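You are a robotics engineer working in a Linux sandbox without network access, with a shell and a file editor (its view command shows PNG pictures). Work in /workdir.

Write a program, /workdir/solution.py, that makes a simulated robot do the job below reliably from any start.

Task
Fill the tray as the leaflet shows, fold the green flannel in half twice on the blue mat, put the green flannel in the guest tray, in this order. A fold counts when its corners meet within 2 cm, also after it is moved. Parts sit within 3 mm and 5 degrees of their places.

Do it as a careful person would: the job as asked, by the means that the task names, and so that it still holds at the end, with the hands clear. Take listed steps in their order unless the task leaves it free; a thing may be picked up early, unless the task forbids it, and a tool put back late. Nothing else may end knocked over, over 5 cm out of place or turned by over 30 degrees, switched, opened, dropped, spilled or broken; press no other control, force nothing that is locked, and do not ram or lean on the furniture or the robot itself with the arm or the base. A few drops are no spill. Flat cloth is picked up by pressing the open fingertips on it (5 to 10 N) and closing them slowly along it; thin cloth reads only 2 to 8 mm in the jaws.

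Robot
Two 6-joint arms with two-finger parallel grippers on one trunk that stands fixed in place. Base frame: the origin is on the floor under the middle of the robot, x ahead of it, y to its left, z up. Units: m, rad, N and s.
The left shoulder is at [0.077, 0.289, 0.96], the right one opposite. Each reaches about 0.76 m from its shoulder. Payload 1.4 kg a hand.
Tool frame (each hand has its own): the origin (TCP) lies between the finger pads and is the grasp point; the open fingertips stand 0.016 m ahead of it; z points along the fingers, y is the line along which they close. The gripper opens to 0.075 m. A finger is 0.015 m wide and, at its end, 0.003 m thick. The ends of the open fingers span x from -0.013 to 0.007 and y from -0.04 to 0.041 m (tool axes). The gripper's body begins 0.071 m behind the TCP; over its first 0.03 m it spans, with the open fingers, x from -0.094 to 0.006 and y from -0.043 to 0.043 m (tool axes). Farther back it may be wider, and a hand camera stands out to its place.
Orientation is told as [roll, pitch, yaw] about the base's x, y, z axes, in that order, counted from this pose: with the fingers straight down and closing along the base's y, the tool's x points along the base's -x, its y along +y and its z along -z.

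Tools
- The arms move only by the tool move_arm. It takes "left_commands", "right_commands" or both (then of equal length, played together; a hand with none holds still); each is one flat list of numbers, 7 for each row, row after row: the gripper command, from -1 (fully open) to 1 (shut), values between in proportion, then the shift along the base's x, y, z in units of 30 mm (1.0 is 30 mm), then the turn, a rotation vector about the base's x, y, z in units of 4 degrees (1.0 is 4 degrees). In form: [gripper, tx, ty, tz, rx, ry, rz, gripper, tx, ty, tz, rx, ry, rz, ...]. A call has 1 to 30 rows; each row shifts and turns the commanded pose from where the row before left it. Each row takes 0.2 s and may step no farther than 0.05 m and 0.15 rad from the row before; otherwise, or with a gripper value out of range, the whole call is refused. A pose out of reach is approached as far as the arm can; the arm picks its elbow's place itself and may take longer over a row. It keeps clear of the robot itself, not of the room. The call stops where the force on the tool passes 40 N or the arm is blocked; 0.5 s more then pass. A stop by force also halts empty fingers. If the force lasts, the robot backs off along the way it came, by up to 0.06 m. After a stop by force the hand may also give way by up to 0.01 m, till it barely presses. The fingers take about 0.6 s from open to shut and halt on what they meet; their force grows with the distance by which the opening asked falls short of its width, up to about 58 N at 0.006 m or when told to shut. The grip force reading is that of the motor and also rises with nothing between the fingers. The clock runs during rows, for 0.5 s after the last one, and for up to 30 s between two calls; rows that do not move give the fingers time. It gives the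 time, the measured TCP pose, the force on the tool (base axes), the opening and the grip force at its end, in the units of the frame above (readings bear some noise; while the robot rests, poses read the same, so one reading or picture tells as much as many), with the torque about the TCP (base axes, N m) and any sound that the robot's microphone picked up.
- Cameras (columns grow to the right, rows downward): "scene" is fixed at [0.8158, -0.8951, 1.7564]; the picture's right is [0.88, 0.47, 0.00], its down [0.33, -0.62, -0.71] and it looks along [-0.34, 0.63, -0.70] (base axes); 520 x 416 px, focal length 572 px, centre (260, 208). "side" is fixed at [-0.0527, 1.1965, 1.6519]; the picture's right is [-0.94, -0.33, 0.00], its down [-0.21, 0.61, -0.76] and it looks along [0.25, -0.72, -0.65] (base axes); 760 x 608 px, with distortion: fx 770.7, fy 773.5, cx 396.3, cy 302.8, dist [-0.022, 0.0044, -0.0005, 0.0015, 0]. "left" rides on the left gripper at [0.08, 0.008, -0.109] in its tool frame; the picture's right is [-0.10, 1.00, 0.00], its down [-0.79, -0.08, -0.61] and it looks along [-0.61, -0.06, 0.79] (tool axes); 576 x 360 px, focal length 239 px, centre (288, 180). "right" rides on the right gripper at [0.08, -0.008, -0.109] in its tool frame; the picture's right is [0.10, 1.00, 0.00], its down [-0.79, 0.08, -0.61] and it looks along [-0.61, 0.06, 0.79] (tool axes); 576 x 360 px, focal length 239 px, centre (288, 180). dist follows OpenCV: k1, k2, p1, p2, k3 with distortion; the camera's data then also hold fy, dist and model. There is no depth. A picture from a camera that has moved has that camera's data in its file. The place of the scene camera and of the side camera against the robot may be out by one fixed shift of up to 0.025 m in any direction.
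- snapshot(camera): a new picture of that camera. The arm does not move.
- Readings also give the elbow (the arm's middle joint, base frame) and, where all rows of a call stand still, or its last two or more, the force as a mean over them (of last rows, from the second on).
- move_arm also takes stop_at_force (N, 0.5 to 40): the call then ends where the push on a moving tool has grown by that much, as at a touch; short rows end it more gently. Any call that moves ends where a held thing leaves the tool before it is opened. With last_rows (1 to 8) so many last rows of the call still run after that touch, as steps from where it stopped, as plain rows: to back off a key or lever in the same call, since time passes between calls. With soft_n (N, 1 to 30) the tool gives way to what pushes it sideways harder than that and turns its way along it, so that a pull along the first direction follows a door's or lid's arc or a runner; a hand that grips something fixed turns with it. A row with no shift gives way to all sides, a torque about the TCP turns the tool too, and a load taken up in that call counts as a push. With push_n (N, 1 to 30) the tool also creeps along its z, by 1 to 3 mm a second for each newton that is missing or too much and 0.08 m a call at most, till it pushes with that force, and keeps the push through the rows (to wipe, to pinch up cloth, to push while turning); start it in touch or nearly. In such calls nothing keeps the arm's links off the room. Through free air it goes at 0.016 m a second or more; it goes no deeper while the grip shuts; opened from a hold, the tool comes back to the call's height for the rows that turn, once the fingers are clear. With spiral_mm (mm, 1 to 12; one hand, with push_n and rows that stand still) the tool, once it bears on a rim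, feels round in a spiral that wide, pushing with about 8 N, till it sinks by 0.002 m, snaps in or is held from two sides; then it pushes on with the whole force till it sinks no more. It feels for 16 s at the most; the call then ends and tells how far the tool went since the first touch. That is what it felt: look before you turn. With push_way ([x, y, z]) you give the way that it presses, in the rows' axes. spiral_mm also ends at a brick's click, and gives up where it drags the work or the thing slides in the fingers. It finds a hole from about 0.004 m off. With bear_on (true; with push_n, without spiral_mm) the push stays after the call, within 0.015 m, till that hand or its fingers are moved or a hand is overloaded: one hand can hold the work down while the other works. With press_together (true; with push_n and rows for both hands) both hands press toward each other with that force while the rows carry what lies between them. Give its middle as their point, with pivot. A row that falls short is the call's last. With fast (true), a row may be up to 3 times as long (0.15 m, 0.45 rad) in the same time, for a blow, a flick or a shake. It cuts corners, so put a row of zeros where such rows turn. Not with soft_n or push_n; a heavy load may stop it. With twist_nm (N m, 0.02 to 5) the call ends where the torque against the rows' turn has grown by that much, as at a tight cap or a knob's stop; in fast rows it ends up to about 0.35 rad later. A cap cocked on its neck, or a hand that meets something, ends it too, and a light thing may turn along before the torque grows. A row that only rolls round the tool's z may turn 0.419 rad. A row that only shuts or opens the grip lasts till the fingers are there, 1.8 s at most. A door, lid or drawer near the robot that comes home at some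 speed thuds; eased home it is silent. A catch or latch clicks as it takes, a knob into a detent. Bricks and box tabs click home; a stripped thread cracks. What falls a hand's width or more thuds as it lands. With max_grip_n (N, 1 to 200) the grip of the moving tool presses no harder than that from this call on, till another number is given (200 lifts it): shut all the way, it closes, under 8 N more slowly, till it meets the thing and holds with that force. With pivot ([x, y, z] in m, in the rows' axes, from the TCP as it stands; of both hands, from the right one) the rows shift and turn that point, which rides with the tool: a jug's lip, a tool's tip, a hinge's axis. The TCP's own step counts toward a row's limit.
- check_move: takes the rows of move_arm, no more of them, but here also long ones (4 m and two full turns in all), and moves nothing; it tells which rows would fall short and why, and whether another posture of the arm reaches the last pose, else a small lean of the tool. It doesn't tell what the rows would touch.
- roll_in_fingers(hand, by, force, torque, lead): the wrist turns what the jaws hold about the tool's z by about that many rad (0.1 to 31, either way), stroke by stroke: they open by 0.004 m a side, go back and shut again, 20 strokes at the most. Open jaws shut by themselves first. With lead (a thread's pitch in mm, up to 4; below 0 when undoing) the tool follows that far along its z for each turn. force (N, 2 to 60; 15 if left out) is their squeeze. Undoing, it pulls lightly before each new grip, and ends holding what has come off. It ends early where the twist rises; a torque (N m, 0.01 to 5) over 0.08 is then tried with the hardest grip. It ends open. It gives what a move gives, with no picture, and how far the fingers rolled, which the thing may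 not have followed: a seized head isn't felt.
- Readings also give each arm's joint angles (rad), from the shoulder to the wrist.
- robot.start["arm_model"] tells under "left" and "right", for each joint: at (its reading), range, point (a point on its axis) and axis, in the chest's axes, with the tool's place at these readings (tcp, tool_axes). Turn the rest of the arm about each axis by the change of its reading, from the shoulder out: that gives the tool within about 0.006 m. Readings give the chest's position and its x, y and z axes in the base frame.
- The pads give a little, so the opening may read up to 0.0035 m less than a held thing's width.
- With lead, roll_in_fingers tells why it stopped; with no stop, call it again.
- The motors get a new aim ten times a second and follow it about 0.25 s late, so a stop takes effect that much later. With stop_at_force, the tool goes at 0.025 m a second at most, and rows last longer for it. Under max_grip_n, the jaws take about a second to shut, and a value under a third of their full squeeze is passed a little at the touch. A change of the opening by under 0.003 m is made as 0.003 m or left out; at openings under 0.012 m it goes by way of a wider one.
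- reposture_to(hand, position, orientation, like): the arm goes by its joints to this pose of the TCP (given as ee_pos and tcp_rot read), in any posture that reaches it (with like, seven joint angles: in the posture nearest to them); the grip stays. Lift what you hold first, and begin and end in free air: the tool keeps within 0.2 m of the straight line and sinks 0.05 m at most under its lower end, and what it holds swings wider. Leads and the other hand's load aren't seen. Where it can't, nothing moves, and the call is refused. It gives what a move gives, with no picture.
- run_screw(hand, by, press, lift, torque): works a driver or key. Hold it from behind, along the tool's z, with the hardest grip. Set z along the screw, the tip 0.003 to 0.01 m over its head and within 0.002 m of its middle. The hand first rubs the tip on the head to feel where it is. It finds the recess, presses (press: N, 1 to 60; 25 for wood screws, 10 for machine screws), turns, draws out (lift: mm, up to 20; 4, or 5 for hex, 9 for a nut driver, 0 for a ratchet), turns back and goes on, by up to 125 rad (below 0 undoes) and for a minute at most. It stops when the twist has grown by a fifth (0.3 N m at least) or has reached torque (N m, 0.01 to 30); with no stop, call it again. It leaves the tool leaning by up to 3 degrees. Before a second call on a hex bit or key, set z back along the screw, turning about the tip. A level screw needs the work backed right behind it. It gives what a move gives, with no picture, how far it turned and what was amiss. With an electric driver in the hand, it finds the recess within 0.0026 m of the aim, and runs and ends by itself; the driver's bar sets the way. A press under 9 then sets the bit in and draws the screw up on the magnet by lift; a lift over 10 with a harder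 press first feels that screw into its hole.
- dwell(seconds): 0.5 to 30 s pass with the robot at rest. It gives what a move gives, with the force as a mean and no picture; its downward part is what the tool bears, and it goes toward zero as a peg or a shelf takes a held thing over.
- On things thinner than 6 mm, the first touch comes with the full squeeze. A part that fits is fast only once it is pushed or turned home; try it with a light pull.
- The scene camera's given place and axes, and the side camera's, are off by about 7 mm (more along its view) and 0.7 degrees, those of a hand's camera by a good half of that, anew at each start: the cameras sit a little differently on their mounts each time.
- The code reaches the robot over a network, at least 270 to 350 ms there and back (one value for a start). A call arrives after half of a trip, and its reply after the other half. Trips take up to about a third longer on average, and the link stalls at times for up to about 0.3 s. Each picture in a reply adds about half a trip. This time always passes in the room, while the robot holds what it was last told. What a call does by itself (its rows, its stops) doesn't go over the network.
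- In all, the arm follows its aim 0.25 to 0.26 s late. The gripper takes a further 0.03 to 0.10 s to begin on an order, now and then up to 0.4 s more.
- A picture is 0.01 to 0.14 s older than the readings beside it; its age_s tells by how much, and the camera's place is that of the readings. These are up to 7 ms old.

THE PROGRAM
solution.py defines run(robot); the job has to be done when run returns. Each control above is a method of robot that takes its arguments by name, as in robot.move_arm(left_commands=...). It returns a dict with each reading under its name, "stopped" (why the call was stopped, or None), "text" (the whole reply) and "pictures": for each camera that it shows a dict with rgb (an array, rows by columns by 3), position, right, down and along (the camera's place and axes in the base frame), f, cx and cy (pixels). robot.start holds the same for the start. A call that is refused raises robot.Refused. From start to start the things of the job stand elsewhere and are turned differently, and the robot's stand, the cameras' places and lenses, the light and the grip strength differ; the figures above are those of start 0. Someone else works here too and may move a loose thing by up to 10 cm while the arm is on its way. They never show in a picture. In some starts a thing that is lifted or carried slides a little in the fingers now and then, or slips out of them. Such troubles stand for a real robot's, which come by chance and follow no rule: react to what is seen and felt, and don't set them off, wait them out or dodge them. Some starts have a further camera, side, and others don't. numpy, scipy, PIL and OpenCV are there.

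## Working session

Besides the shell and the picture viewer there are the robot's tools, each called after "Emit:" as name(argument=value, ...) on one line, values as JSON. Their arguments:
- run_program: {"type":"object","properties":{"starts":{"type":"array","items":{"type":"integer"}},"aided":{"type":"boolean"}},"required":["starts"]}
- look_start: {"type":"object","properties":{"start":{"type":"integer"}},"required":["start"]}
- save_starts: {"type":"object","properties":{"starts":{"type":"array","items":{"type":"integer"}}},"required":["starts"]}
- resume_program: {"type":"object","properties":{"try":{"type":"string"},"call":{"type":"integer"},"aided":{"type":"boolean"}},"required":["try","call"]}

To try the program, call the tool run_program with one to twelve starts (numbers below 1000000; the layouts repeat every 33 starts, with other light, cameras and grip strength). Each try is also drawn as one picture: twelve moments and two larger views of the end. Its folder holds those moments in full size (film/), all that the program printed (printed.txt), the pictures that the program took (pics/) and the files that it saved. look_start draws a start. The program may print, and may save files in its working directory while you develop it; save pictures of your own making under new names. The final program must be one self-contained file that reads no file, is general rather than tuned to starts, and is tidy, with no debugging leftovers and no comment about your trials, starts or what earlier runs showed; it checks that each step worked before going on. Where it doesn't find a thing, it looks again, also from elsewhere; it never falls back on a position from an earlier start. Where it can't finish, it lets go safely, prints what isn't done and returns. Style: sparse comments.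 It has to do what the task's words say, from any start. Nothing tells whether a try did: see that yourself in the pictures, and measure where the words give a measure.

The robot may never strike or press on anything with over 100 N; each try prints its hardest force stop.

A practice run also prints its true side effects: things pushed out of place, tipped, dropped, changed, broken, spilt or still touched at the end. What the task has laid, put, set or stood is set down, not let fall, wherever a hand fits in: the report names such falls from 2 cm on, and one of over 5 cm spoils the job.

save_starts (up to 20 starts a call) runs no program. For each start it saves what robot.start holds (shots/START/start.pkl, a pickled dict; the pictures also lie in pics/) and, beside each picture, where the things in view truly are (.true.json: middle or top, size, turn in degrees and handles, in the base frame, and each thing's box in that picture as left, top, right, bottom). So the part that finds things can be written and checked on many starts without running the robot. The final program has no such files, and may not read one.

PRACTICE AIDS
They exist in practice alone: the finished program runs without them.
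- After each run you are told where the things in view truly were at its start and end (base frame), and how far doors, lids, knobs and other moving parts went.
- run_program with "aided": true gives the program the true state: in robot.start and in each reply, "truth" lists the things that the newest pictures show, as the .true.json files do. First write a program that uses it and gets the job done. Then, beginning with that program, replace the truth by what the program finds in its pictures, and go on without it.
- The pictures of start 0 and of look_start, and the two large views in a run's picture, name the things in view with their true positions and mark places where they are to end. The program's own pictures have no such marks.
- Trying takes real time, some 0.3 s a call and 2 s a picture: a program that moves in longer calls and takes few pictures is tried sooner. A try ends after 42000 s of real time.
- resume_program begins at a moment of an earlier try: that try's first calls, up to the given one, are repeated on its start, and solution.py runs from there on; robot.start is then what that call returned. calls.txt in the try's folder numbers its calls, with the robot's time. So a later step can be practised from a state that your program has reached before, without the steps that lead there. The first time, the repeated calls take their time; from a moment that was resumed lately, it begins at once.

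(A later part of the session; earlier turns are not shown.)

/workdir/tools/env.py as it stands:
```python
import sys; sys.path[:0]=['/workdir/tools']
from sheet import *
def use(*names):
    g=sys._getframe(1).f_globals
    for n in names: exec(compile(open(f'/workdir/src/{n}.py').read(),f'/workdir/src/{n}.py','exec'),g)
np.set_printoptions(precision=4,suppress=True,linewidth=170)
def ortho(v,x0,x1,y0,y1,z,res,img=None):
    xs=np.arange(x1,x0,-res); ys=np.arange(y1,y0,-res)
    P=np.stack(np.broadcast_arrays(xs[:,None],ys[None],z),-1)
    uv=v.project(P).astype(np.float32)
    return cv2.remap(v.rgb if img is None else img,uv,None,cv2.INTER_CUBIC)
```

```bash
cd /workdir; cat src/rig.py
```

```text
# ---------------------------------------------------------------- room to move

def box_distance(points, pose, half):
    d = np.abs((points - pose[0]) @ pose[1]) - half
    return norm(np.maximum(d, 0)) + np.minimum(d.max(-1), 0)


@functools.lru_cache(None)
def hand_balls(hand, opening):
    """The hand as balls (x, y, z, radius) in the tool's frame."""
    balls = []
    for z in (0.016, 0.012, 0.007, 0.0, -0.008, -0.016, -0.025, -0.033, -0.04, -0.048, -0.06, -0.07):
        far, thick = (np.interp(-z, -FINGER[:, 0], FINGER[:, k]) for k in (1, 2))
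        for x in np.linspace(far, FINGER_NEAR, 2 + int(-far / 0.009)):
            balls += [(x, side * (opening / 2 + y), z, 0.0) for side in (-1, 1) for y in (0, thick)]
    balls += [(x, y, z, 0.008) for x in np.linspace(-0.087, -0.002, 6) for y in np.linspace(-0.04, 0.04, 6) for z in (-0.066, -0.082)]
    balls += [(-0.044, 0, z, 0.035) for z in (-0.11, -0.14, -0.17)]
    balls += [(x, 0.006 * SIDE[hand], -0.117, 0.01) for x in (0.0, 0.015, 0.03, 0.045, 0.06)]
    return np.array(balls + [(0.085, 0.008 * SIDE[hand], -0.117, 0.024)])


def link_balls(hand, q):
    shoulder, elbow, wrist, centre = chain(hand, q)[1][1:5]
    balls = [np.r_[a + (b - a) * s, 0.04] for a, b in ((shoulder, elbow), (elbow, wrist)) for s in (0.4, 0.6, 0.8, 1.0)]
    return np.array(balls + [np.r_[wrist, 0.05], np.r_[centre, 0.05]])


BULKY_HAND = np.array([[-0.044, 0, -0.12, 0.04], [-0.044, 0, -0.07, 0.068], [-0.02, 0.025, -0.03, 0.035], [-0.02, -0.025, -0.03, 0.035],
                       [0, 0, 0, 0.025], [0.085, 0, -0.117, 0.034], [0.035, 0, -0.117, 0.025]])


def moved_balls(pose, balls):
    return np.c_[carry(pose, balls[:, :3]), balls[:, 3]]


PLATE = (np.array([0.0375, 0.0, 0.87]), np.eye(3)), np.array([0.1175, 0.42, 0.027])


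def robot_distance(points):
    d = box_distance(points, *PLATE) - 0.008
    for hand in SIDE:
        d = np.minimum(d, norm(points - arm_base(hand) + [0, 0, 0.02]) - 0.07)
    return d


def tray_distance(points, tray):
    local = (points - at(tray, TABLE)) @ rz(tray[2])
    xy, z = local[..., :2], local[..., 2]
    d = box_distance(local, (np.zeros(3), np.eye(3)), np.r_[TRAY_HALF, TRAY_HIGH])
    return np.maximum(d, np.minimum(BAY_HALF - np.abs(xy - BAY).max(-1), z - BAY_FLOOR))


def floor_at(xy, tray):
    """The height of table or tray at these places."""
    local = (xy - tray[:2]) @ rz(tray[2])[:2, :2]
    return TABLE + np.where(np.all(np.abs(local - BAY) < BAY_HALF, -1), BAY_FLOOR, TRAY_HIGH) * np.all(np.abs(local) < TRAY_HALF, -1)


def leaflet_distance(points, tray):
    x, y, z = np.moveaxis((points - at(tray, TABLE)) @ rz(tray[2]), -1, 0)
    foot = np.interp(y, (-0.25, -0.2), (0.32, 0.24))
    return np.maximum(np.maximum(0.83 * (foot - x) + 0.56 * z, y - 0.23), z - 0.27)


def laundry_distance(points, mat):
    x, y, z = np.moveaxis((points - at(mat, TABLE)) @ rz(mat[2]), -1, 0)
    return np.maximum(z - 0.06, np.minimum(0.28 - y, np.maximum(0.2 - x, -y)))


# ---------------------------------------------------------------- the robot

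PARKED = {hand: (np.array([0.24, 0.56 * SIDE[hand], 0.99]), tool_rot(0.9 * SIDE[hand], 0.2)) for hand in SIDE}


def spline(waypoints, lengths, pace):
    """Rows along a chain of legs, gentle at both ends; a leg is a function of its share."""
    ends = np.cumsum(lengths)
    total = max(ends[-1], 1e-6)
    count = max(2, int(np.ceil(total / pace + min(2.0, total / pace * 2))))
    speed = np.minimum(np.minimum(np.arange(count) + 0.5, np.arange(count)[::-1] + 0.3) / 2, 1)
    out = []
    for s in np.cumsum(speed) / speed.sum() * total:
        k = min(np.searchsorted(ends, s), len(ends) - 1)
        out.append(waypoints[k](1 - (ends[k] - s) / max(lengths[k], 1e-9)))
    return out


def stride(a, b):
    d = gap(a, b)
    return max(norm(d[:3]), 0.3 * norm(d[3:]))


class Arm:
    def __init__(self, hand, reading):
        self.hand = hand
        self.flaws = FLAW_MEAN
        self.sense, self.drift = np.zeros(6), np.zeros(6)
        self.q = None
        self.hear(reading)
        self.aim, self.unsure = self.read, True
        self.load = np.zeros((0, 4))
        self.grip = 1 - 2 * min(self.opening / JAW, 1)
        self.given_mount = compose(invert(self.read), View(reading['pictures'][hand]).given)
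        self.mount, self.mounts_read = self.given_mount, 1

    def hear(self, reading):
        get = lambda name: np.array(reading[f'{self.hand}_{name}'], float)
        q = np.delete(get('joint angles'), 2)
        if self.q is not None:
            self.sense = np.clip(self.sense + (q - self.q) / 0.003 * (np.abs(q - self.q) > 0.0025), -1, 1)
        self.q = q
        self.read = get('ee_pos'), Rot.from_euler('xyz', get('tcp_rot')).as_matrix() @ DOWN
        self.opening, self.force = float(get('opening')), get('contact_force')

    @property
    def pose(self):
        return nudged(flawed(self.hand, self.flaws, self.read, self.q, self.sense)[0], self.drift)

    def pose_at(self, q):
        return flawed(self.hand, self.flaws, fk(self.hand, q), q, np.zeros(6))[0]

    def joints_for(self, pose):
        return joints_for(self.hand, self.flaws, pose)

    def reaches(self, pose, margin=0.03):
        return slack(self.joints_for(pose)) > margin

    def command_for(self, pose):
        if not self.reaches(pose, -0.02):
            pose = self.leaning(pose, most=0.2, margin=-0.02)
        if pose is None:
            raise Trouble(f'the {self.hand} arm does not reach there')
        return fk(self.hand, self.joints_for(pose))

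    def aimed_joints(self):
        q = ik(self.hand, self.aim)
        return self.q if q is None else q

    def aimed(self):
        return self.pose_at(self.aimed_joints())

    def give(self, pose):
        """How far the fingertips yield upward per newton."""
        tool, points, axes = chain(self.hand, self.joints_for(pose))
        return (cross(axes, tip_of(tool) - points)[:, 2] ** 2 / JOINT_STIFFNESS).sum()

    def leaning(self, pose, toward=None, most=1.8, margin=0.04, least=0.0):
        """The pose, leant outward about its fingertips as far as it takes to reach it; None if that does not help."""
        way = rz(facing(self.hand, pose[0]) if toward is None else toward)
        for lean in np.arange(least, most, 0.025):
            leant = tip_pose(tip_of(pose), way @ ry(-lean) @ way.T @ pose[1])
            if self.reaches(leant, margin):
                return leant
        return None


class Rig:
    def __init__(self, robot):
        self.robot = robot
        self.arms = {hand: Arm(hand, robot.start) for hand in SIDE}
        self.cameras = [name for name in ('scene', 'side') if name in robot.start['pictures']]
        self.world = None
        self.things = []
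        self.lowest, self.heap = TABLE, 0.0
        self.casts = {}
        self.stopped = None

    def call(self, control, **arguments):
        reply = getattr(self.robot, control)(**arguments)
        for arm in self.arms.values():
            arm.hear(reply)
        self.stopped = reply['stopped']
        return reply

    def send(self, commands, grips=None, rest=0, **options):
        """Play commanded poses, hand by hand; true if the call was not stopped."""
        count = max(len(poses) for poses in commands.values()) + rest
        rows = {}
        for hand, poses in commands.items():
            arm = self.arms[hand]
            poses = [arm.aim] + list(poses)
            poses += poses[-1:] * (count + 1 - len(poses))
            grip = np.broadcast_to((grips or {}).get(hand, arm.grip), count)
            rows[hand] = np.c_[grip, [gap(b, a) for a, b in zip(poses, poses[1:])]]
            arm.aim, arm.grip = poses[-1], float(grip[-1])
        sizes = np.max([np.maximum(norm(r[:, 1:4]) / 0.049, norm(r[:, 4:]) / 0.147) for r in rows.values()], 0)
        parts = (sizes / (3 if options.get('fast') else 1)).astype(int) + 1
        count = parts.sum()
        for hand, r in rows.items():
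            rows[hand] = np.repeat(np.c_[r[:, 0], r[:, 1:] / parts[:, None] / np.repeat([0.03, np.radians(4)], 3)], parts, 0)
        for k in range(0, count, 30):
            reply = self.call('move_arm', **{f'{hand}_commands': r[k:k + 30].ravel().tolist() for hand, r in rows.items()}, **options)
            lost = self.stopped or 'out of reach' in reply['text']
            if lost or 'push_n' in options:
                for hand in SIDE if self.stopped else rows:
                    self.arms[hand].aim, self.arms[hand].unsure = self.arms[hand].read, not (self.stopped and hand in rows)
            if lost:
                return False
        return True

    def follow(self, paths, pace=0.04, grips=None, rest=0, **options):
        """Move the hands together along straight legs through true poses."""
        chains = {hand: [self.arms[hand].aimed()] + list(poses) for hand, poses in paths.items()}
        legs = range(max(map(len, chains.values())) - 1)
        lengths = [max(stride(c[k], c[k + 1]) for c in chains.values()) for k in legs]
        rows = spline([lambda s, k=k: {hand: between(c[k], c[k + 1], s) for hand, c in chains.items()} for k in legs], lengths, pace)
        return self.send({hand: [self.arms[hand].command_for(row[hand]) for row in rows] for hand in paths}, grips, rest, **options)

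    def line(self, arm, *poses, pace=0.03, opening=None, **options):
        grips = None if opening is None else {arm.hand: 1 - 2 * opening / JAW}
        return self.follow({arm.hand: poses}, pace, grips, **options)

    def swing(self, arm, joints, pace=0.04, opening=None, **options):
        """Move through joint postures."""
        if arm.unsure:
            self.anchor(arm)
        arm.drift = np.zeros(6)
        qs = [arm.aimed_joints()] + list(joints)
        dense = [a + (b - a) * s for a, b in zip(qs, qs[1:]) for s in np.linspace(0, 1, 8, endpoint=False)] + qs[-1:]
        poses = [fk(arm.hand, q) for q in dense]
        legs = [lambda s, a=a, b=b: fk(arm.hand, a + (b - a) * s) for a, b in zip(dense, dense[1:])]
        rows = spline(legs, [stride(a, b) for a, b in zip(poses, poses[1:])], pace)
        return self.send({arm.hand: rows}, None if opening is None else {arm.hand: 1 - 2 * opening / JAW}, **options)

    def anchor(self, arm):
        """Make the commanded pose a known one."""
        p, R = arm.aim = arm.read
        arm.unsure = False
        try:
            self.call('reposture_to', hand=arm.hand, position=p.tolist(), orientation=Rot.from_matrix(R @ DOWN).as_euler('xyz').tolist())
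        except self.robot.Refused:
            pass

    def clearance(self, arm, qs, opening=None, floor=None, ignore=(), load=True, alone=False):
        """The least room that arm, hand and load have in these postures."""
        shape = hand_balls(arm.hand, round(max(arm.opening, 0) if opening is None else opening, 3))
        shape = np.vstack([shape, arm.load]) if load else shape
        hand = np.vstack([moved_balls(arm.pose_at(q), shape) for q in qs])
        links = np.vstack([link_balls(arm.hand, q) for q in qs])
        balls = np.vstack([hand, links])
        points, tray = balls[:, :3], self.world.tray
        rooms = [tray_distance(points, tray), leaflet_distance(points, tray), laundry_distance(points, self.world.mat)]
        rooms += [thing.distance(points) for thing in self.things if thing not in ignore and thing.base is not arm]
        rooms.append(points[:, 2] - (self.lowest if floor is None else floor))
        if self.heap:
            rooms.append(box_distance(points, flat_pose(self.world.mat), np.r_[MAT_HALF - 0.02, self.heap]))
        room = min((np.min(rooms, 0) - balls[:, 3]).min(), (robot_distance(hand[:, :3]) - hand[:, 3]).min())
        if alone:
            return room
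        other = next(a for a in self.arms.values() if a is not arm)
        other_links = link_balls(other.hand, other.q)
        other_balls = np.vstack([moved_balls(other.pose, BULKY_HAND), other_links])
        between_arms = (norm(points[:, None] - other_balls[:, :3]) - other_balls[:, 3] - balls[:, 3:]).min() - 0.02
        return min(room, between_arms, norm(links[:, None, :3] - other_links[:, :3]).min() - 0.17)

    def way(self, arm, start, goal, opening=None):
        """Postures that lead from one to the other with room to spare, or None."""
        wanted = min(0.025, self.clearance(arm, [start], opening), self.clearance(arm, [goal], opening)) - 0.003

        def raised(q, z, inward):
            p, R = arm.pose_at(q)
            p = at(p[:2] + inward * unit(arm_base(arm.hand)[:2] - p[:2]), max(p[2], TABLE + z))
            pose = arm.leaning((p, R), most=1.0)
            return pose and arm.joints_for(pose)

        routes = [[]]
        for inward, z in itertools.product((0, 0.06, -0.06), (0.1, 0.14, 0.18, 0.24, 0.3)):
            a, b = raised(start, z, inward), raised(goal, z, inward)
            routes += [[a], [b], [a, b]]
        for route in routes:
            if any(q is None for q in route):
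                continue
            qs = [start] + route + [goal]
            steps = [max(2, int(stride(fk(arm.hand, a), fk(arm.hand, b)) / 0.015)) for a, b in zip(qs, qs[1:])]
            dense = [a + (b - a) * s for a, b, n in zip(qs, qs[1:], steps) for s in np.arange(1, n + 1) / n]
            if all(self.clearance(arm, dense[k::3], opening) > wanted for k in range(min(3, len(dense)))):
                return qs[1:]
        return None

    def travel(self, arm, pose, opening=None, pace=0.042, **options):
        goal = arm.joints_for(pose)
        if slack(goal) < 0:
            raise Trouble(f'the {arm.hand} arm does not reach there')
        widest = max(arm.opening, opening or 0)
        route = self.way(arm, arm.aimed_joints(), goal, widest)
        if route is None:
            raise Trouble(f'no free way for the {arm.hand} arm')
        return self.swing(arm, route, pace, opening, **options)

    def park(self, arm):
        for _ in range(3):
            with contextlib.suppress(Trouble):
                if self.travel(arm, PARKED[arm.hand]):
                    return
            higher = arm.leaning(shifted(arm.pose, 0.03 * UP), most=0.5, margin=0.0)
            if higher:
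                self.line(arm, higher)
        raise Trouble(f'the {arm.hand} arm cannot get back')

    def jaws(self, arm, opening, rows=1, **options):
        widths = np.linspace(arm.opening, opening, rows + 1)[1:]
        return self.send({arm.hand: [arm.aim] * rows}, {arm.hand: 1 - 2 * widths / JAW}, **options)

    def picture(self, camera):
        view = View(self.robot.snapshot(camera=camera)['pictures'][camera])
        view.camera = camera
        if camera in self.arms:
            arm = self.arms[camera]
            arm.mounts_read += 1
            arm.given_mount = between(arm.given_mount, compose(invert(arm.read), view.given), 1 / arm.mounts_read)
            view.hand, view.opening = camera, arm.opening
            view.state = compose(view.given, invert(arm.given_mount)), arm.q, arm.sense
        return view

    def place_view(self, view):
        arm = self.arms[view.hand]
        view.mount = arm.mount
        view.mask_gripper(arm.mount, view.opening)
        free = view.free.copy()
        view.tray_met = self.world.sight(view, [solid for thing in self.things for solid in thing.solids()])
        view.tool = compose(view.pose, invert(arm.mount))
        self.balance(view)
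        view.free = free
        for each in self.arms.values():
            each.flaws = self.world.flaws(each.hand)
        arm.drift = np.zeros(6)
        arm.drift = gap(view.tool, arm.pose)
        return view

    def balance(self, view):
        """Take out the camera's colour cast, as judged by the mat."""
        logs = np.log(cv2.GaussianBlur(view.colour, (0, 0), 0.8))
        hues = logs[..., 1:2] - logs[..., ::2]
        spots = np.array(list(itertools.product(np.linspace(-0.95, 0.95, 40), repeat=2))) * MAT_HALF
        spots = carry(flat_pose(self.world.mat), np.c_[spots, np.zeros(len(spots))])
        uv = view.project(spots[view.local(spots)[:, 2] > 0.05])
        found = sample(hues, np.vstack([uv[view.sees(uv)], [0, 0]]))[:-1]
        found = found[found[:, 0] - found[:, 1] > 0.2]
        casts = self.casts.setdefault(view.camera, [])
        if len(found) > 150:
            casts.append(np.median(found, 0) - MAT_HUES)
        view.hues = hues - (np.median(casts, 0) if casts else np.zeros(2)).astype(np.float32)

    def look(self, arm):
        return self.place_view(self.picture(arm.hand))

    def inspect(self, arm, target, distance, leans=(0.0, 1.2), swerves=(0, 0.5, -0.5), spin=0.0, opening=JAW):
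        """Look at a place from as steeply above as the arm can."""
        for lean, swerve in itertools.product(np.arange(*leans, 0.1), swerves):
            pose = watching(arm.hand, target, distance, lean, spin, swerve)
            q = arm.joints_for(pose)
            if slack(q) > 0.05 and self.clearance(arm, [q], opening) > 0.02:
                self.travel(arm, pose, opening)
                return self.look(arm)
        raise Trouble(f'the {arm.hand} hand finds no place to look from')


def facing(hand, point):
    return bearing(point[:2] - arm_base(hand)[:2])


def watching(hand, target, distance, lean, spin=0.0, swerve=0.0, off_axis=0.33):
    """The tool pose whose camera sees the target from that far, in the clear part of its picture."""
    R = tool_rot(facing(hand, target) + swerve, lean, spin)
    return target - R @ (np.array([0.08, 0, -0.109]) + distance * np.array([-np.sin(off_axis), 0, np.cos(off_axis)])), R
```

```bash
cd /workdir/net; cat common.py model.py train.py
```

```text
import sys; sys.path[:0]=['/workdir/tools']
from env import *
use('kin','cam','world')
SIZE, PIXEL = 96, 0.0011
def frame(eye, target, inward):
    """virtual camera looking at the target: axes and focal length"""
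    z = unit(target - eye); x = unit(cross(z, UP + 0.3 * at(inward, 0)))
    return np.column_stack([x, cross(z, x), z]), norm(target - eye) / PIXEL
def homography(pose, focal, centre, R, f):
    K = np.array([[focal[0], 0, centre[0]], [0, focal[1], centre[1]], [0, 0, 1]]); c = (SIZE - 1) / 2
    return K @ pose[1].T @ R @ np.linalg.inv([[f, 0, c], [0, f, c], [0, 0, 1]])
def warp(im, H, flags=cv2.INTER_LINEAR): return cv2.warpPerspective(im, H, (SIZE, SIZE), flags=flags | cv2.WARP_INVERSE_MAP)
def pixels(P, eye, R, f):
    c = (P - eye) @ R; return c[..., :2] / c[..., 2:] * f + (SIZE - 1) / 2
def reals(runs):
    out = []
    for r in runs: out += pickle.load(open(f'/workdir/net/real_{r}.pkl', 'rb'))
    for o in out:
        o['rgb'] = cv2.imdecode(o['png'], 1); o['mask'] = cv2.imdecode(o['free'], 0)
        left = o['tag'] == 'BAY' or (o['tag'] == 'F1' and o['camera'] == 'left')
        o['inward'] = np.array([1, -1 if left else 1]) / 2 ** .5
        o['floor'] = TABLE + 0.008 * (o['tag'] == 'BAY')
    return out
COLS = ((255,0,0),(255,255,0),(0,255,255),(255,0,255))
def show(ims, uvs, cols, out, k=2.6, labels=None):
    T = []
    for im, uv in zip(ims, uvs):
        im = cv2.resize(im, None, fx=k, fy=k, interpolation=cv2.INTER_CUBIC)
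        for u, c in zip(uv, COLS):
            if np.isfinite(u).all(): cv2.circle(im, tuple(np.round((np.clip(u,-99,300) + .5) * k - .5).astype(int)), 2, c, -1)
        T.append(im)
    sheet(T, cols, out, 1, labels or [''] * len(T))
from common import *
from scipy.linalg.blas import sgemm
F = np.float32
def fold(x): n, h, w, c = x.shape; return x.reshape(n, h // 2, 2, w // 2, 2, c).transpose(0, 1, 3, 2, 4, 5).reshape(n, h // 2, w // 2, 4 * c)
def unfold(x): n, h, w, c = x.shape; return x.reshape(n, h, w, 2, 2, c // 4).transpose(0, 1, 3, 2, 4, 5).reshape(n, 2 * h, 2 * w, c // 4)
def padded(x, relu=False):
    n, h, w, c = x.shape; m = n * (h + 1) * (w + 1); buf = np.zeros((m + 2 * (w + 2), c), F)
    view = buf[w + 2:w + 2 + m].reshape(n, h + 1, w + 1, c)[:, :h, :w]
    if relu: np.maximum(x, 0, out=view)
    else: view[...] = x
    return buf, m
def offs(w): return [w + 2 + i * (w + 1) + j for i in (-1, 0, 1) for j in (-1, 0, 1)]
def taps(buf, m, w, Ws, out):
    for a in range(0, m, 1024):
        b = min(m, a + 1024); o = out[a:b].T
        for k, W in zip(offs(w), Ws): sgemm(1., W.T, buf[k + a:k + b].T, 1., o, overwrite_c=1)
    return out
class Conv:
    def __init__(s, rng, k, ci, co, gain=1., relu=True):
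        s.k, s.relu = k, relu; s.W = (rng.standard_normal((k * k, ci, co)) * gain * (2 / (k * k * ci)) ** .5).astype(F); s.b = np.zeros(co, F)
    def __call__(s, x):
        n, h, w, c = x.shape; s.x = x
        if s.k == 1:
            s.a = (np.maximum(x, 0) if s.relu else x).reshape(-1, c); return (s.a @ s.W[0] + s.b).reshape(n, h, w, -1)
        s.a, m = padded(x, s.relu); out = np.empty((m, len(s.b)), F); out[:] = s.b
        return taps(s.a, m, w, s.W, out).reshape(n, h + 1, w + 1, -1)[:, :h, :w]
    def back(s, g, need=True):
        n, h, w, c = s.x.shape
        if s.k == 1:
            g = g.reshape(-1, g.shape[-1]); s.gW += (s.a.T @ g)[None]; s.gb += np.ones(len(g), F) @ g; d = (g @ s.W[0].T).reshape(s.x.shape)
        else:
            gb, m = padded(g); G = gb[w + 2:w + 2 + m]; s.gb += np.ones(m, F) @ G
            for t, k in enumerate(offs(w)): s.gW[t] += s.a[k:k + m].T @ G
            if not need: return None
            d = taps(gb, m, w, np.ascontiguousarray(s.W[::-1].transpose(0, 2, 1)), np.zeros((m, c), F)).reshape(n, h + 1, w + 1, c)[:, :h, :w]
        return d * (s.x > 0) if s.relu else d
class Net:
    def __init__(s, A=16, B=32, C=48, nb=1, nc=2, nd=1, seed=0):
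        r = np.random.default_rng(seed); s.cfg = A, B, C, nb, nc, nd
        def blocks(n, c): return [(Conv(r, 3, c, c), Conv(r, 3, c, c, .2)) for _ in range(n)]
        s.a1, s.a2, s.b0 = Conv(r, 3, 16, A, relu=False), Conv(r, 3, A, A), Conv(r, 1, 4 * A, B); s.bs = blocks(nb, B)
        s.c0 = Conv(r, 1, 4 * B, C); s.cs = blocks(nc, C); s.up = Conv(r, 1, C, 4 * B, .5); s.ds = blocks(nd, B); s.head = Conv(r, 1, B, 16, .1)
        s.all = [s.a1, s.a2, s.b0, *sum(s.bs, ()), s.c0, *sum(s.cs, ()), s.up, *sum(s.ds, ()), s.head]
    def __call__(s, x):
        def res(x, bl):
            for p, q in bl: x = x + q(p(x))
            return x
        b = res(s.b0(fold(s.a2(s.a1(fold(x))))), s.bs)
        return unfold(s.head(res(b + unfold(s.up(res(s.c0(fold(b)), s.cs))), s.ds)))
    def back(s, g):
        def res(g, bl):
            for p, q in bl[::-1]: g = g + p.back(q.back(g))
            return g
        g = res(s.head.back(fold(g)), s.ds)
        g = g + unfold(s.c0.back(res(s.up.back(fold(g)), s.cs)))
        s.a1.back(s.a2.back(unfold(s.b0.back(res(g, s.bs)))), False)
    def save(s, path): pickle.dump((s.cfg, [(c.W, c.b) for c in s.all]), open(path, 'wb'))
def loadnet(path):
    cfg, P = pickle.load(open(path, 'rb')); n = Net(*cfg)
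    for c, (W, b) in zip(n.all, P): c.W, c.b = W.astype(F), b.astype(F)
    return n
def features(im, mask, tilt):
    L = np.log(im.astype(F) + 10); g = L[..., 1]; m = mask.astype(F)
    return np.dstack([2 * (g - (g * m).sum() / max(m.sum(), 1)), 3 * (g - L[..., 0]), 3 * (g - L[..., 2]), np.full_like(g, tilt + .3)]) * m[..., None]
def logsoft(o):
    o = np.ascontiguousarray(o.transpose(0, 3, 1, 2)); o = o - o.max((2, 3), keepdims=True); return o - np.log(np.exp(o).sum((2, 3), keepdims=True))
def real_crop(o, P, inward, scale=1.):
    R, f = frame(o['pose'][0], P, inward); f *= scale; H = homography(o['pose'], o['focal'], o['centre'], R, f)
    return warp(o['rgb'], H), warp(o['mask'], H, cv2.INTER_NEAREST), np.arccos(-R[2, 2]), R, f
def labels(o):
    C = o['C']; return C[[0, 1, 3, 2]] if len(C) == 4 else np.array([C[0], [np.nan] * 3, [np.nan] * 3, C[1]])
from model import *
import time, argparse
cv2.setNumThreads(1)
ap = argparse.ArgumentParser()
for k, v in dict(name='a', steps=20000, cfg='16,32,48,1,2,1', real=0., runs='045,046,047', init='', lr=.01, hold='', batch=32, teach='').items(): ap.add_argument('--' + k, type=type(v), default=v)
A = ap.parse_args(); rng = np.random.default_rng()
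R = reals(A.runs.split(',')); held = lambda o: A.hold == 'all' or (A.hold and o['start'] % 3 == int(A.hold))
train, test = [o for o in R if not held(o)], [o for o in R if held(o)] or R[::3]
train += [o for o in train if len(o['C']) == 4]
def degrade(im, strong):
    im = im.astype(F); s = rng.uniform(.25, 1.25) if strong else rng.uniform(-.8, .8)
    if s > .3: im = cv2.GaussianBlur(im, (0, 0), s)
    if rng.random() < .5: im = im + F(rng.uniform(0, 1.0 if strong else .5)) * (im - cv2.GaussianBlur(im, (0, 0), rng.uniform(.7, 1.5)))
    if strong:
        g = im[..., 1:2]; im = g + cv2.GaussianBlur(im - g, (0, 0), rng.uniform(.3, 1.3))
    a, b = rng.integers(0, 400, 2); im = im + NOISE[rng.integers(2), a:a + SIZE, b:b + SIZE] * F(rng.uniform(0, 4 if strong else 2))
    im = np.clip(im * np.exp(rng.standard_normal(3) * .03 + rng.standard_normal() * .1).astype(F), 0, 255)
    return 170 * (im / 170) ** F(np.exp(rng.standard_normal() * .13))
NOISE = rng.standard_normal((2, 512, 512, 3)).astype(F) * .6 + rng.standard_normal((2, 512, 512, 1)).astype(F) * .8; NOISE[1] = cv2.GaussianBlur(NOISE[1], (0, 0), .7) * 2
def holes(mask, p):
    if rng.random() < .3 * p:
        t = np.array([rng.uniform(0, 96), rng.uniform(-5, 42)]); a = -np.pi / 2 + rng.uniform(-.8, .8)
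        cv2.fillConvexPoly(mask, np.int32([t + [-2, 0], t + [2, 0], t + 120 * np.array([np.cos(a + .3), np.sin(a + .3)]), t + 120 * np.array([np.cos(a - .3), np.sin(a - .3)])]), 0)
    if rng.random() < .25 * p:
        a = rng.uniform(-.5, np.pi + .5); n = np.array([np.cos(a), np.sin(a)]); t = 48 + n * rng.uniform(25, 55); e = np.array([-n[1], n[0]]) * 200
        cv2.fillConvexPoly(mask, np.int32([t + e, t - e, t - e + 200 * n, t + e + 200 * n]), 0)
    return mask
def real_sample(o, aug):
    j = rng.standard_normal(2) * rng.choice([.005, .01]) * aug; inward = rz(rng.standard_normal() * .15 * aug)[:2, :2] @ o['inward']
    P = at(np.median(o['C'], 0)[:2] + .008 * inward + j, o['floor'] + .014)
    im, mask, tilt, Rm, f = real_crop(o, P, inward, np.exp(rng.standard_normal() * .05 * aug)); uv = pixels(labels(o), o['pose'][0], Rm, f)
    return (features(degrade(im, 0), holes(mask, .5), tilt + rng.standard_normal() * .04) if aug else features(im, mask, tilt)), uv
def synth():
    while True:
        for p in rng.permutation(glob.glob('syn_*.npz')):
            try: D = np.load(p); im, uv, tilt = D['im'], D['uv'], D['tilt']
            except Exception: continue
            for i in rng.permutation(len(im)): yield features(degrade(im[i], 1), holes(np.ones((SIZE, SIZE), np.uint8), 1), tilt[i]), uv[i]
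S = synth(); CELL = np.arange(48) * 2 + .5
def targets(uv):
    ok = np.isfinite(uv[..., 0]); u = np.clip(np.nan_to_num(uv), 0, 95)
    gx, gy = (np.exp(-.5 * ((CELL - u[..., k, None]) / 1.15) ** 2) for k in (0, 1))
    return (gy[..., :, None] * gx[..., None, :] / (gx.sum(-1) * gy.sum(-1))[..., None, None] * ok[..., None, None]).astype(F), ok
def evaluate(net):
    E = []; NL = []
    for a in range(0, len(test), 8):
        x, uv = map(np.array, zip(*[real_sample(o, 0) for o in test[a:a + 8]])); lp = logsoft(net(x)); T, ok = targets(uv); p = np.exp(lp)
        e = norm(np.stack([p.sum(2) @ CELL, p.sum(3) @ CELL], -1) - uv); four = ok.all(1); E.append(e[four]); NL.append(-(T * lp).sum((2, 3))[four])
    return 'real nll %s med %s' % (np.vstack(NL).mean(0).round(2), np.median(np.vstack(E), 0).round(1))
net = loadnet(A.init) if A.init else Net(*map(int, A.cfg.split(','))); print('params', sum(c.W.size for c in net.all))
for c in net.all: c.m = np.zeros_like(c.W); c.v = np.zeros_like(c.W); c.mb = np.zeros_like(c.b); c.vb = np.zeros_like(c.b)
def ortho_(G):
    X = G.T / (np.linalg.norm(G) + 1e-9) if G.shape[0] > G.shape[1] else G / (np.linalg.norm(G) + 1e-9)
    for _ in range(5): M = X @ X.T; X = 3.4445 * X + (-4.775 * M + 2.0315 * M @ M) @ X
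    return X.T if G.shape[0] > G.shape[1] else X
t0 = time.time(); run = []
for step in range(1, A.steps + 1):
    for c in net.all: c.gW = np.zeros_like(c.W); c.gb = np.zeros_like(c.b)
    for _ in range(A.batch // 4):
        B = []
        for _ in range(4):
            x, uv = real_sample(train[rng.integers(len(train))], 1) if rng.random() < A.real else next(S)
            if rng.random() < .5: x, uv = x[:, ::-1], np.c_[95 - uv[:, 0], uv[:, 1]]
            B.append((x, uv))
        x, uv = map(np.array, zip(*B)); lp = logsoft(net(x)); T, ok = targets(uv); run.append(np.where(ok, -(T * lp).sum((2, 3)), np.nan))
        net.back(np.ascontiguousarray(((np.exp(lp) * ok[..., None, None] - T) / F(A.batch)).transpose(0, 2, 3, 1), F))
    lr = A.lr * min(1, step / 100) * min(1, 1.4 * (1 - step / A.steps) + .01)
    for c in net.all:
        c.mb = .9 * c.mb + .1 * c.gb; c.vb = .99 * c.vb + .01 * c.gb ** 2; c.b -= F(lr * .2) * c.mb / (np.sqrt(c.vb / (1 - .99 ** step)) + 1e-8)
        c.m = F(.93) * c.m + c.gW
        if c is net.head:
            c.v = .99 * c.v + .01 * c.gW ** 2; c.W -= F(lr * .2 * .07) * c.m / (np.sqrt(c.v / (1 - .99 ** step)) + 1e-8)
        else:
            G = (c.gW + F(.93) * c.m).reshape(-1, c.W.shape[2]); c.W *= F(1 - lr * .015); c.W -= (F(lr * max(1, G.shape[1] / G.shape[0]) ** .5) * ortho_(G)).reshape(c.W.shape)
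    if step % max(A.steps // 30, 50) == 0 or step == A.steps:
        print(step, '%.0fs' % (time.time() - t0), np.nanmean(np.vstack(run), 0).round(2), evaluate(net), flush=True); run = []; net.save(A.name + '.pkl')
```

```bash
cd /workdir/tools; cat n6.py; python n6.py 2>&1 | cut -c1-170 | tail -45; cat ../mk.sh; cat ../src/q0.py ../src/q1.py; cat d1.py
```

```text
exec(open('n1.py').read().split('for run in')[0])
rows=[]
for run in sys.argv[1].split(','):
  for d in sorted(glob.glob(f'/workdir/runs/{run}_start*')):
    log=U(open(d+'/notes.pkl','rb')).load(); txt=open(d+'/say.txt').read()
    res=re.findall(r"F1 T-B (\S+) T'-B' (\S+) B moved (\S+)",txt); j=0
    for k,(tag,a,c,h) in enumerate(log):
        if tag=='near taken': c0,h0=c,h
        if tag=='laid': c1,h1,a1=c,h,a
        if tag=='down' and j<len(res):
            R,L=tip_of(h['right'][0]),tip_of(h['left'][0]); r,l=norm(c-R).argmin(),norm(c-L).argmin()
            br,bl=(2*r-l)%4,(2*l-r)%4
            R1,L1=tip_of(h1['right'][0]),tip_of(h1['left'][0])
            tb,tb2=np.array(eval(res[j][0])),np.array(eval(res[j][1]))
            print(d.split('/')[-1][1:].replace('_start',':').ljust(6),'R w%.1f'%(h['right'][1]*1e3),mm(c[r]-R).ljust(13),'land',mm(a1[0][0]-R1[:2]+[.1,0]).ljust(10),'tip-B',mm(R-c[br]).ljust(12),'=>',res[j][0].ljust(11),'| L w%.1f'%(h['left'][1]*1e3),mm(c[l]-L).ljust(13),mm(a1[0][1]-L1[:2]+[.1,0]).ljust(9),mm(L-c[bl]).ljust(12),'=>',res[j][1].ljust(11),'err',mm(c1[[br,bl],:2]-np.array(a1[0]))); j+=1
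Traceback (most recent call last):
  File "/workdir/tools/n6.py", line 3, in <module>
    for run in sys.argv[1].split(','):
               ~~~~~~~~^^^
IndexError: list index out of range
#!/bin/bash
# usage: mk.sh part part ... (after the core)
cd /workdir; f=""; for n in kin cam world rig "$@"; do f="$f src/$n.py"; done; cat $f > solution.py; python3 -m py_compile solution.py && wc -l solution.py

TN = dict(zip(['green bottle','orange bottle','pink bottle','toothpaste','dish','soap','pot','candle','lid'],['green mini bottle','orange mini bottle','pink mini bottle','mini toothpaste','teal dish','lilac soap','china pot','red votive candle','bamboo lid']))
def tenth(a): return '(' + ','.join('%.1f' % (x * 1000) for x in a[:3]) + ('|' + ','.join('%.1f' % np.degrees(x) for x in a[3:]) if len(a) > 3 else '') + ')'
def error_of(rig, part, pose):
    t = true_of(TN[part.name])
    if not t: return '?'
    tray = true_of('guest tray'); DEV['tray_now'] = tray or DEV.get('tray_now')
    m = DEV['tray_now']['centre'] if DEV['tray_now'] else DEV['tray']
    c = rz(rig.world.tray[2]) @ (np.array(t['centre']) - at(m, 0)) + at(rig.world.tray, 0)
    out = 'err' + mm(carry(pose, part.shape.middle) - c)
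    if not part.shape.is_round: out += '%.0f' % np.degrees(wrap(bearing(pose[1][:, 0]) - np.radians(t['yaw']) - rig.world.tray[2], np.pi))
    return out + (' tilt%s/%.0f' % (t['tilt'], np.degrees(tilt_of(pose))) if t.get('tilt') or tilt_of(pose) > .02 else '') + (' at' + mm(np.array(t['centre']) - at(m, TABLE + part.shape.height / 2)) if DEV.pop('at', 0) else '')
def show(f, part, a):
    if isinstance(a, Fit): return 'm%.2f c%.2f s%.1f ' % (a.met, a.colour, a.seen) + error_of(f.rig, part, a.pose)
    if isinstance(a, list): return '[' + '; '.join('%.2f ' % b.met + tenth(gap(b.pose, part.pose)) for b in a) + ']'
    if isinstance(a, Move): return '%s grip%d lean%.1f merit%.2f %s' % (a.arm.hand, part.grips.index(a.grip), a.lean, a.merit, 'seat' if a.seats else 'stop')
    if isinstance(a, np.ndarray): return tenth(a)
    return '%.1f' % (a * 1000) if isinstance(a, float) else str(a)
cloth_note = note
def note(tag, f, *a):
    if not isinstance(f, Filler): return cloth_note(tag, f, *a)
    if tag == 'refit' and a[1].seen == 0: return
    if tag == 'check': DEV['at'] = 1
    if tag == 'next': save_rig(f.rig, (DEV['tray'], f))
    say(tag, a[0].name, *[show(f, a[0], b) for b in a[1:]])

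def run(robot):
    rig = begin(robot); f = Filler(rig)
    say('left out', f.fill())
    rig.picture('scene')
# collect real peeks -> ../net/real_RUN.pkl (rgb, camera, true corners in layer order)
from c1 import *
import re, os
for run in sys.argv[1].split(','):
    out=[]
    for d in sorted(glob.glob(f'/workdir/runs/{run}_start*')):
        s=int(d.split('start')[1]); want={}
        for g,l in enumerate(re.findall(r'peek (\w+) (.*?) ids ([\d ]+)',open(d+'/say.txt').read())):
            for n in l[1].split():
                if n!='None': want[int(n)]=(l[0],[int(i) for i in l[2].split()],g)
        if not want: continue
        for v in views(d.split('/')[-1],want):
            tag,ids,g=want[v.n]
            if not any(t['name']=='green flannel' for t in v.truth): continue
            C=tcorners(v,s%33 if s>39 else s)
            out.append(dict(run=run,start=s,n=v.n,tag=tag,group=f'{run}:{s}:{g}',ids=ids,all=C,C=C[ids],png=v.png,pose=v.pose,focal=v.focal,centre=v.centre,camera=v.camera,free=cv2.imencode('.png',v.free)[1],cast=v.cast,world=v.world))
    pickle.dump(out,open(f'../net/real_{run}.pkl','wb')); print(run,len(out),len({o['group'] for o in out}),[sum(o['tag']==t for o in out) for t in ('F1','F2','BAY')])
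```

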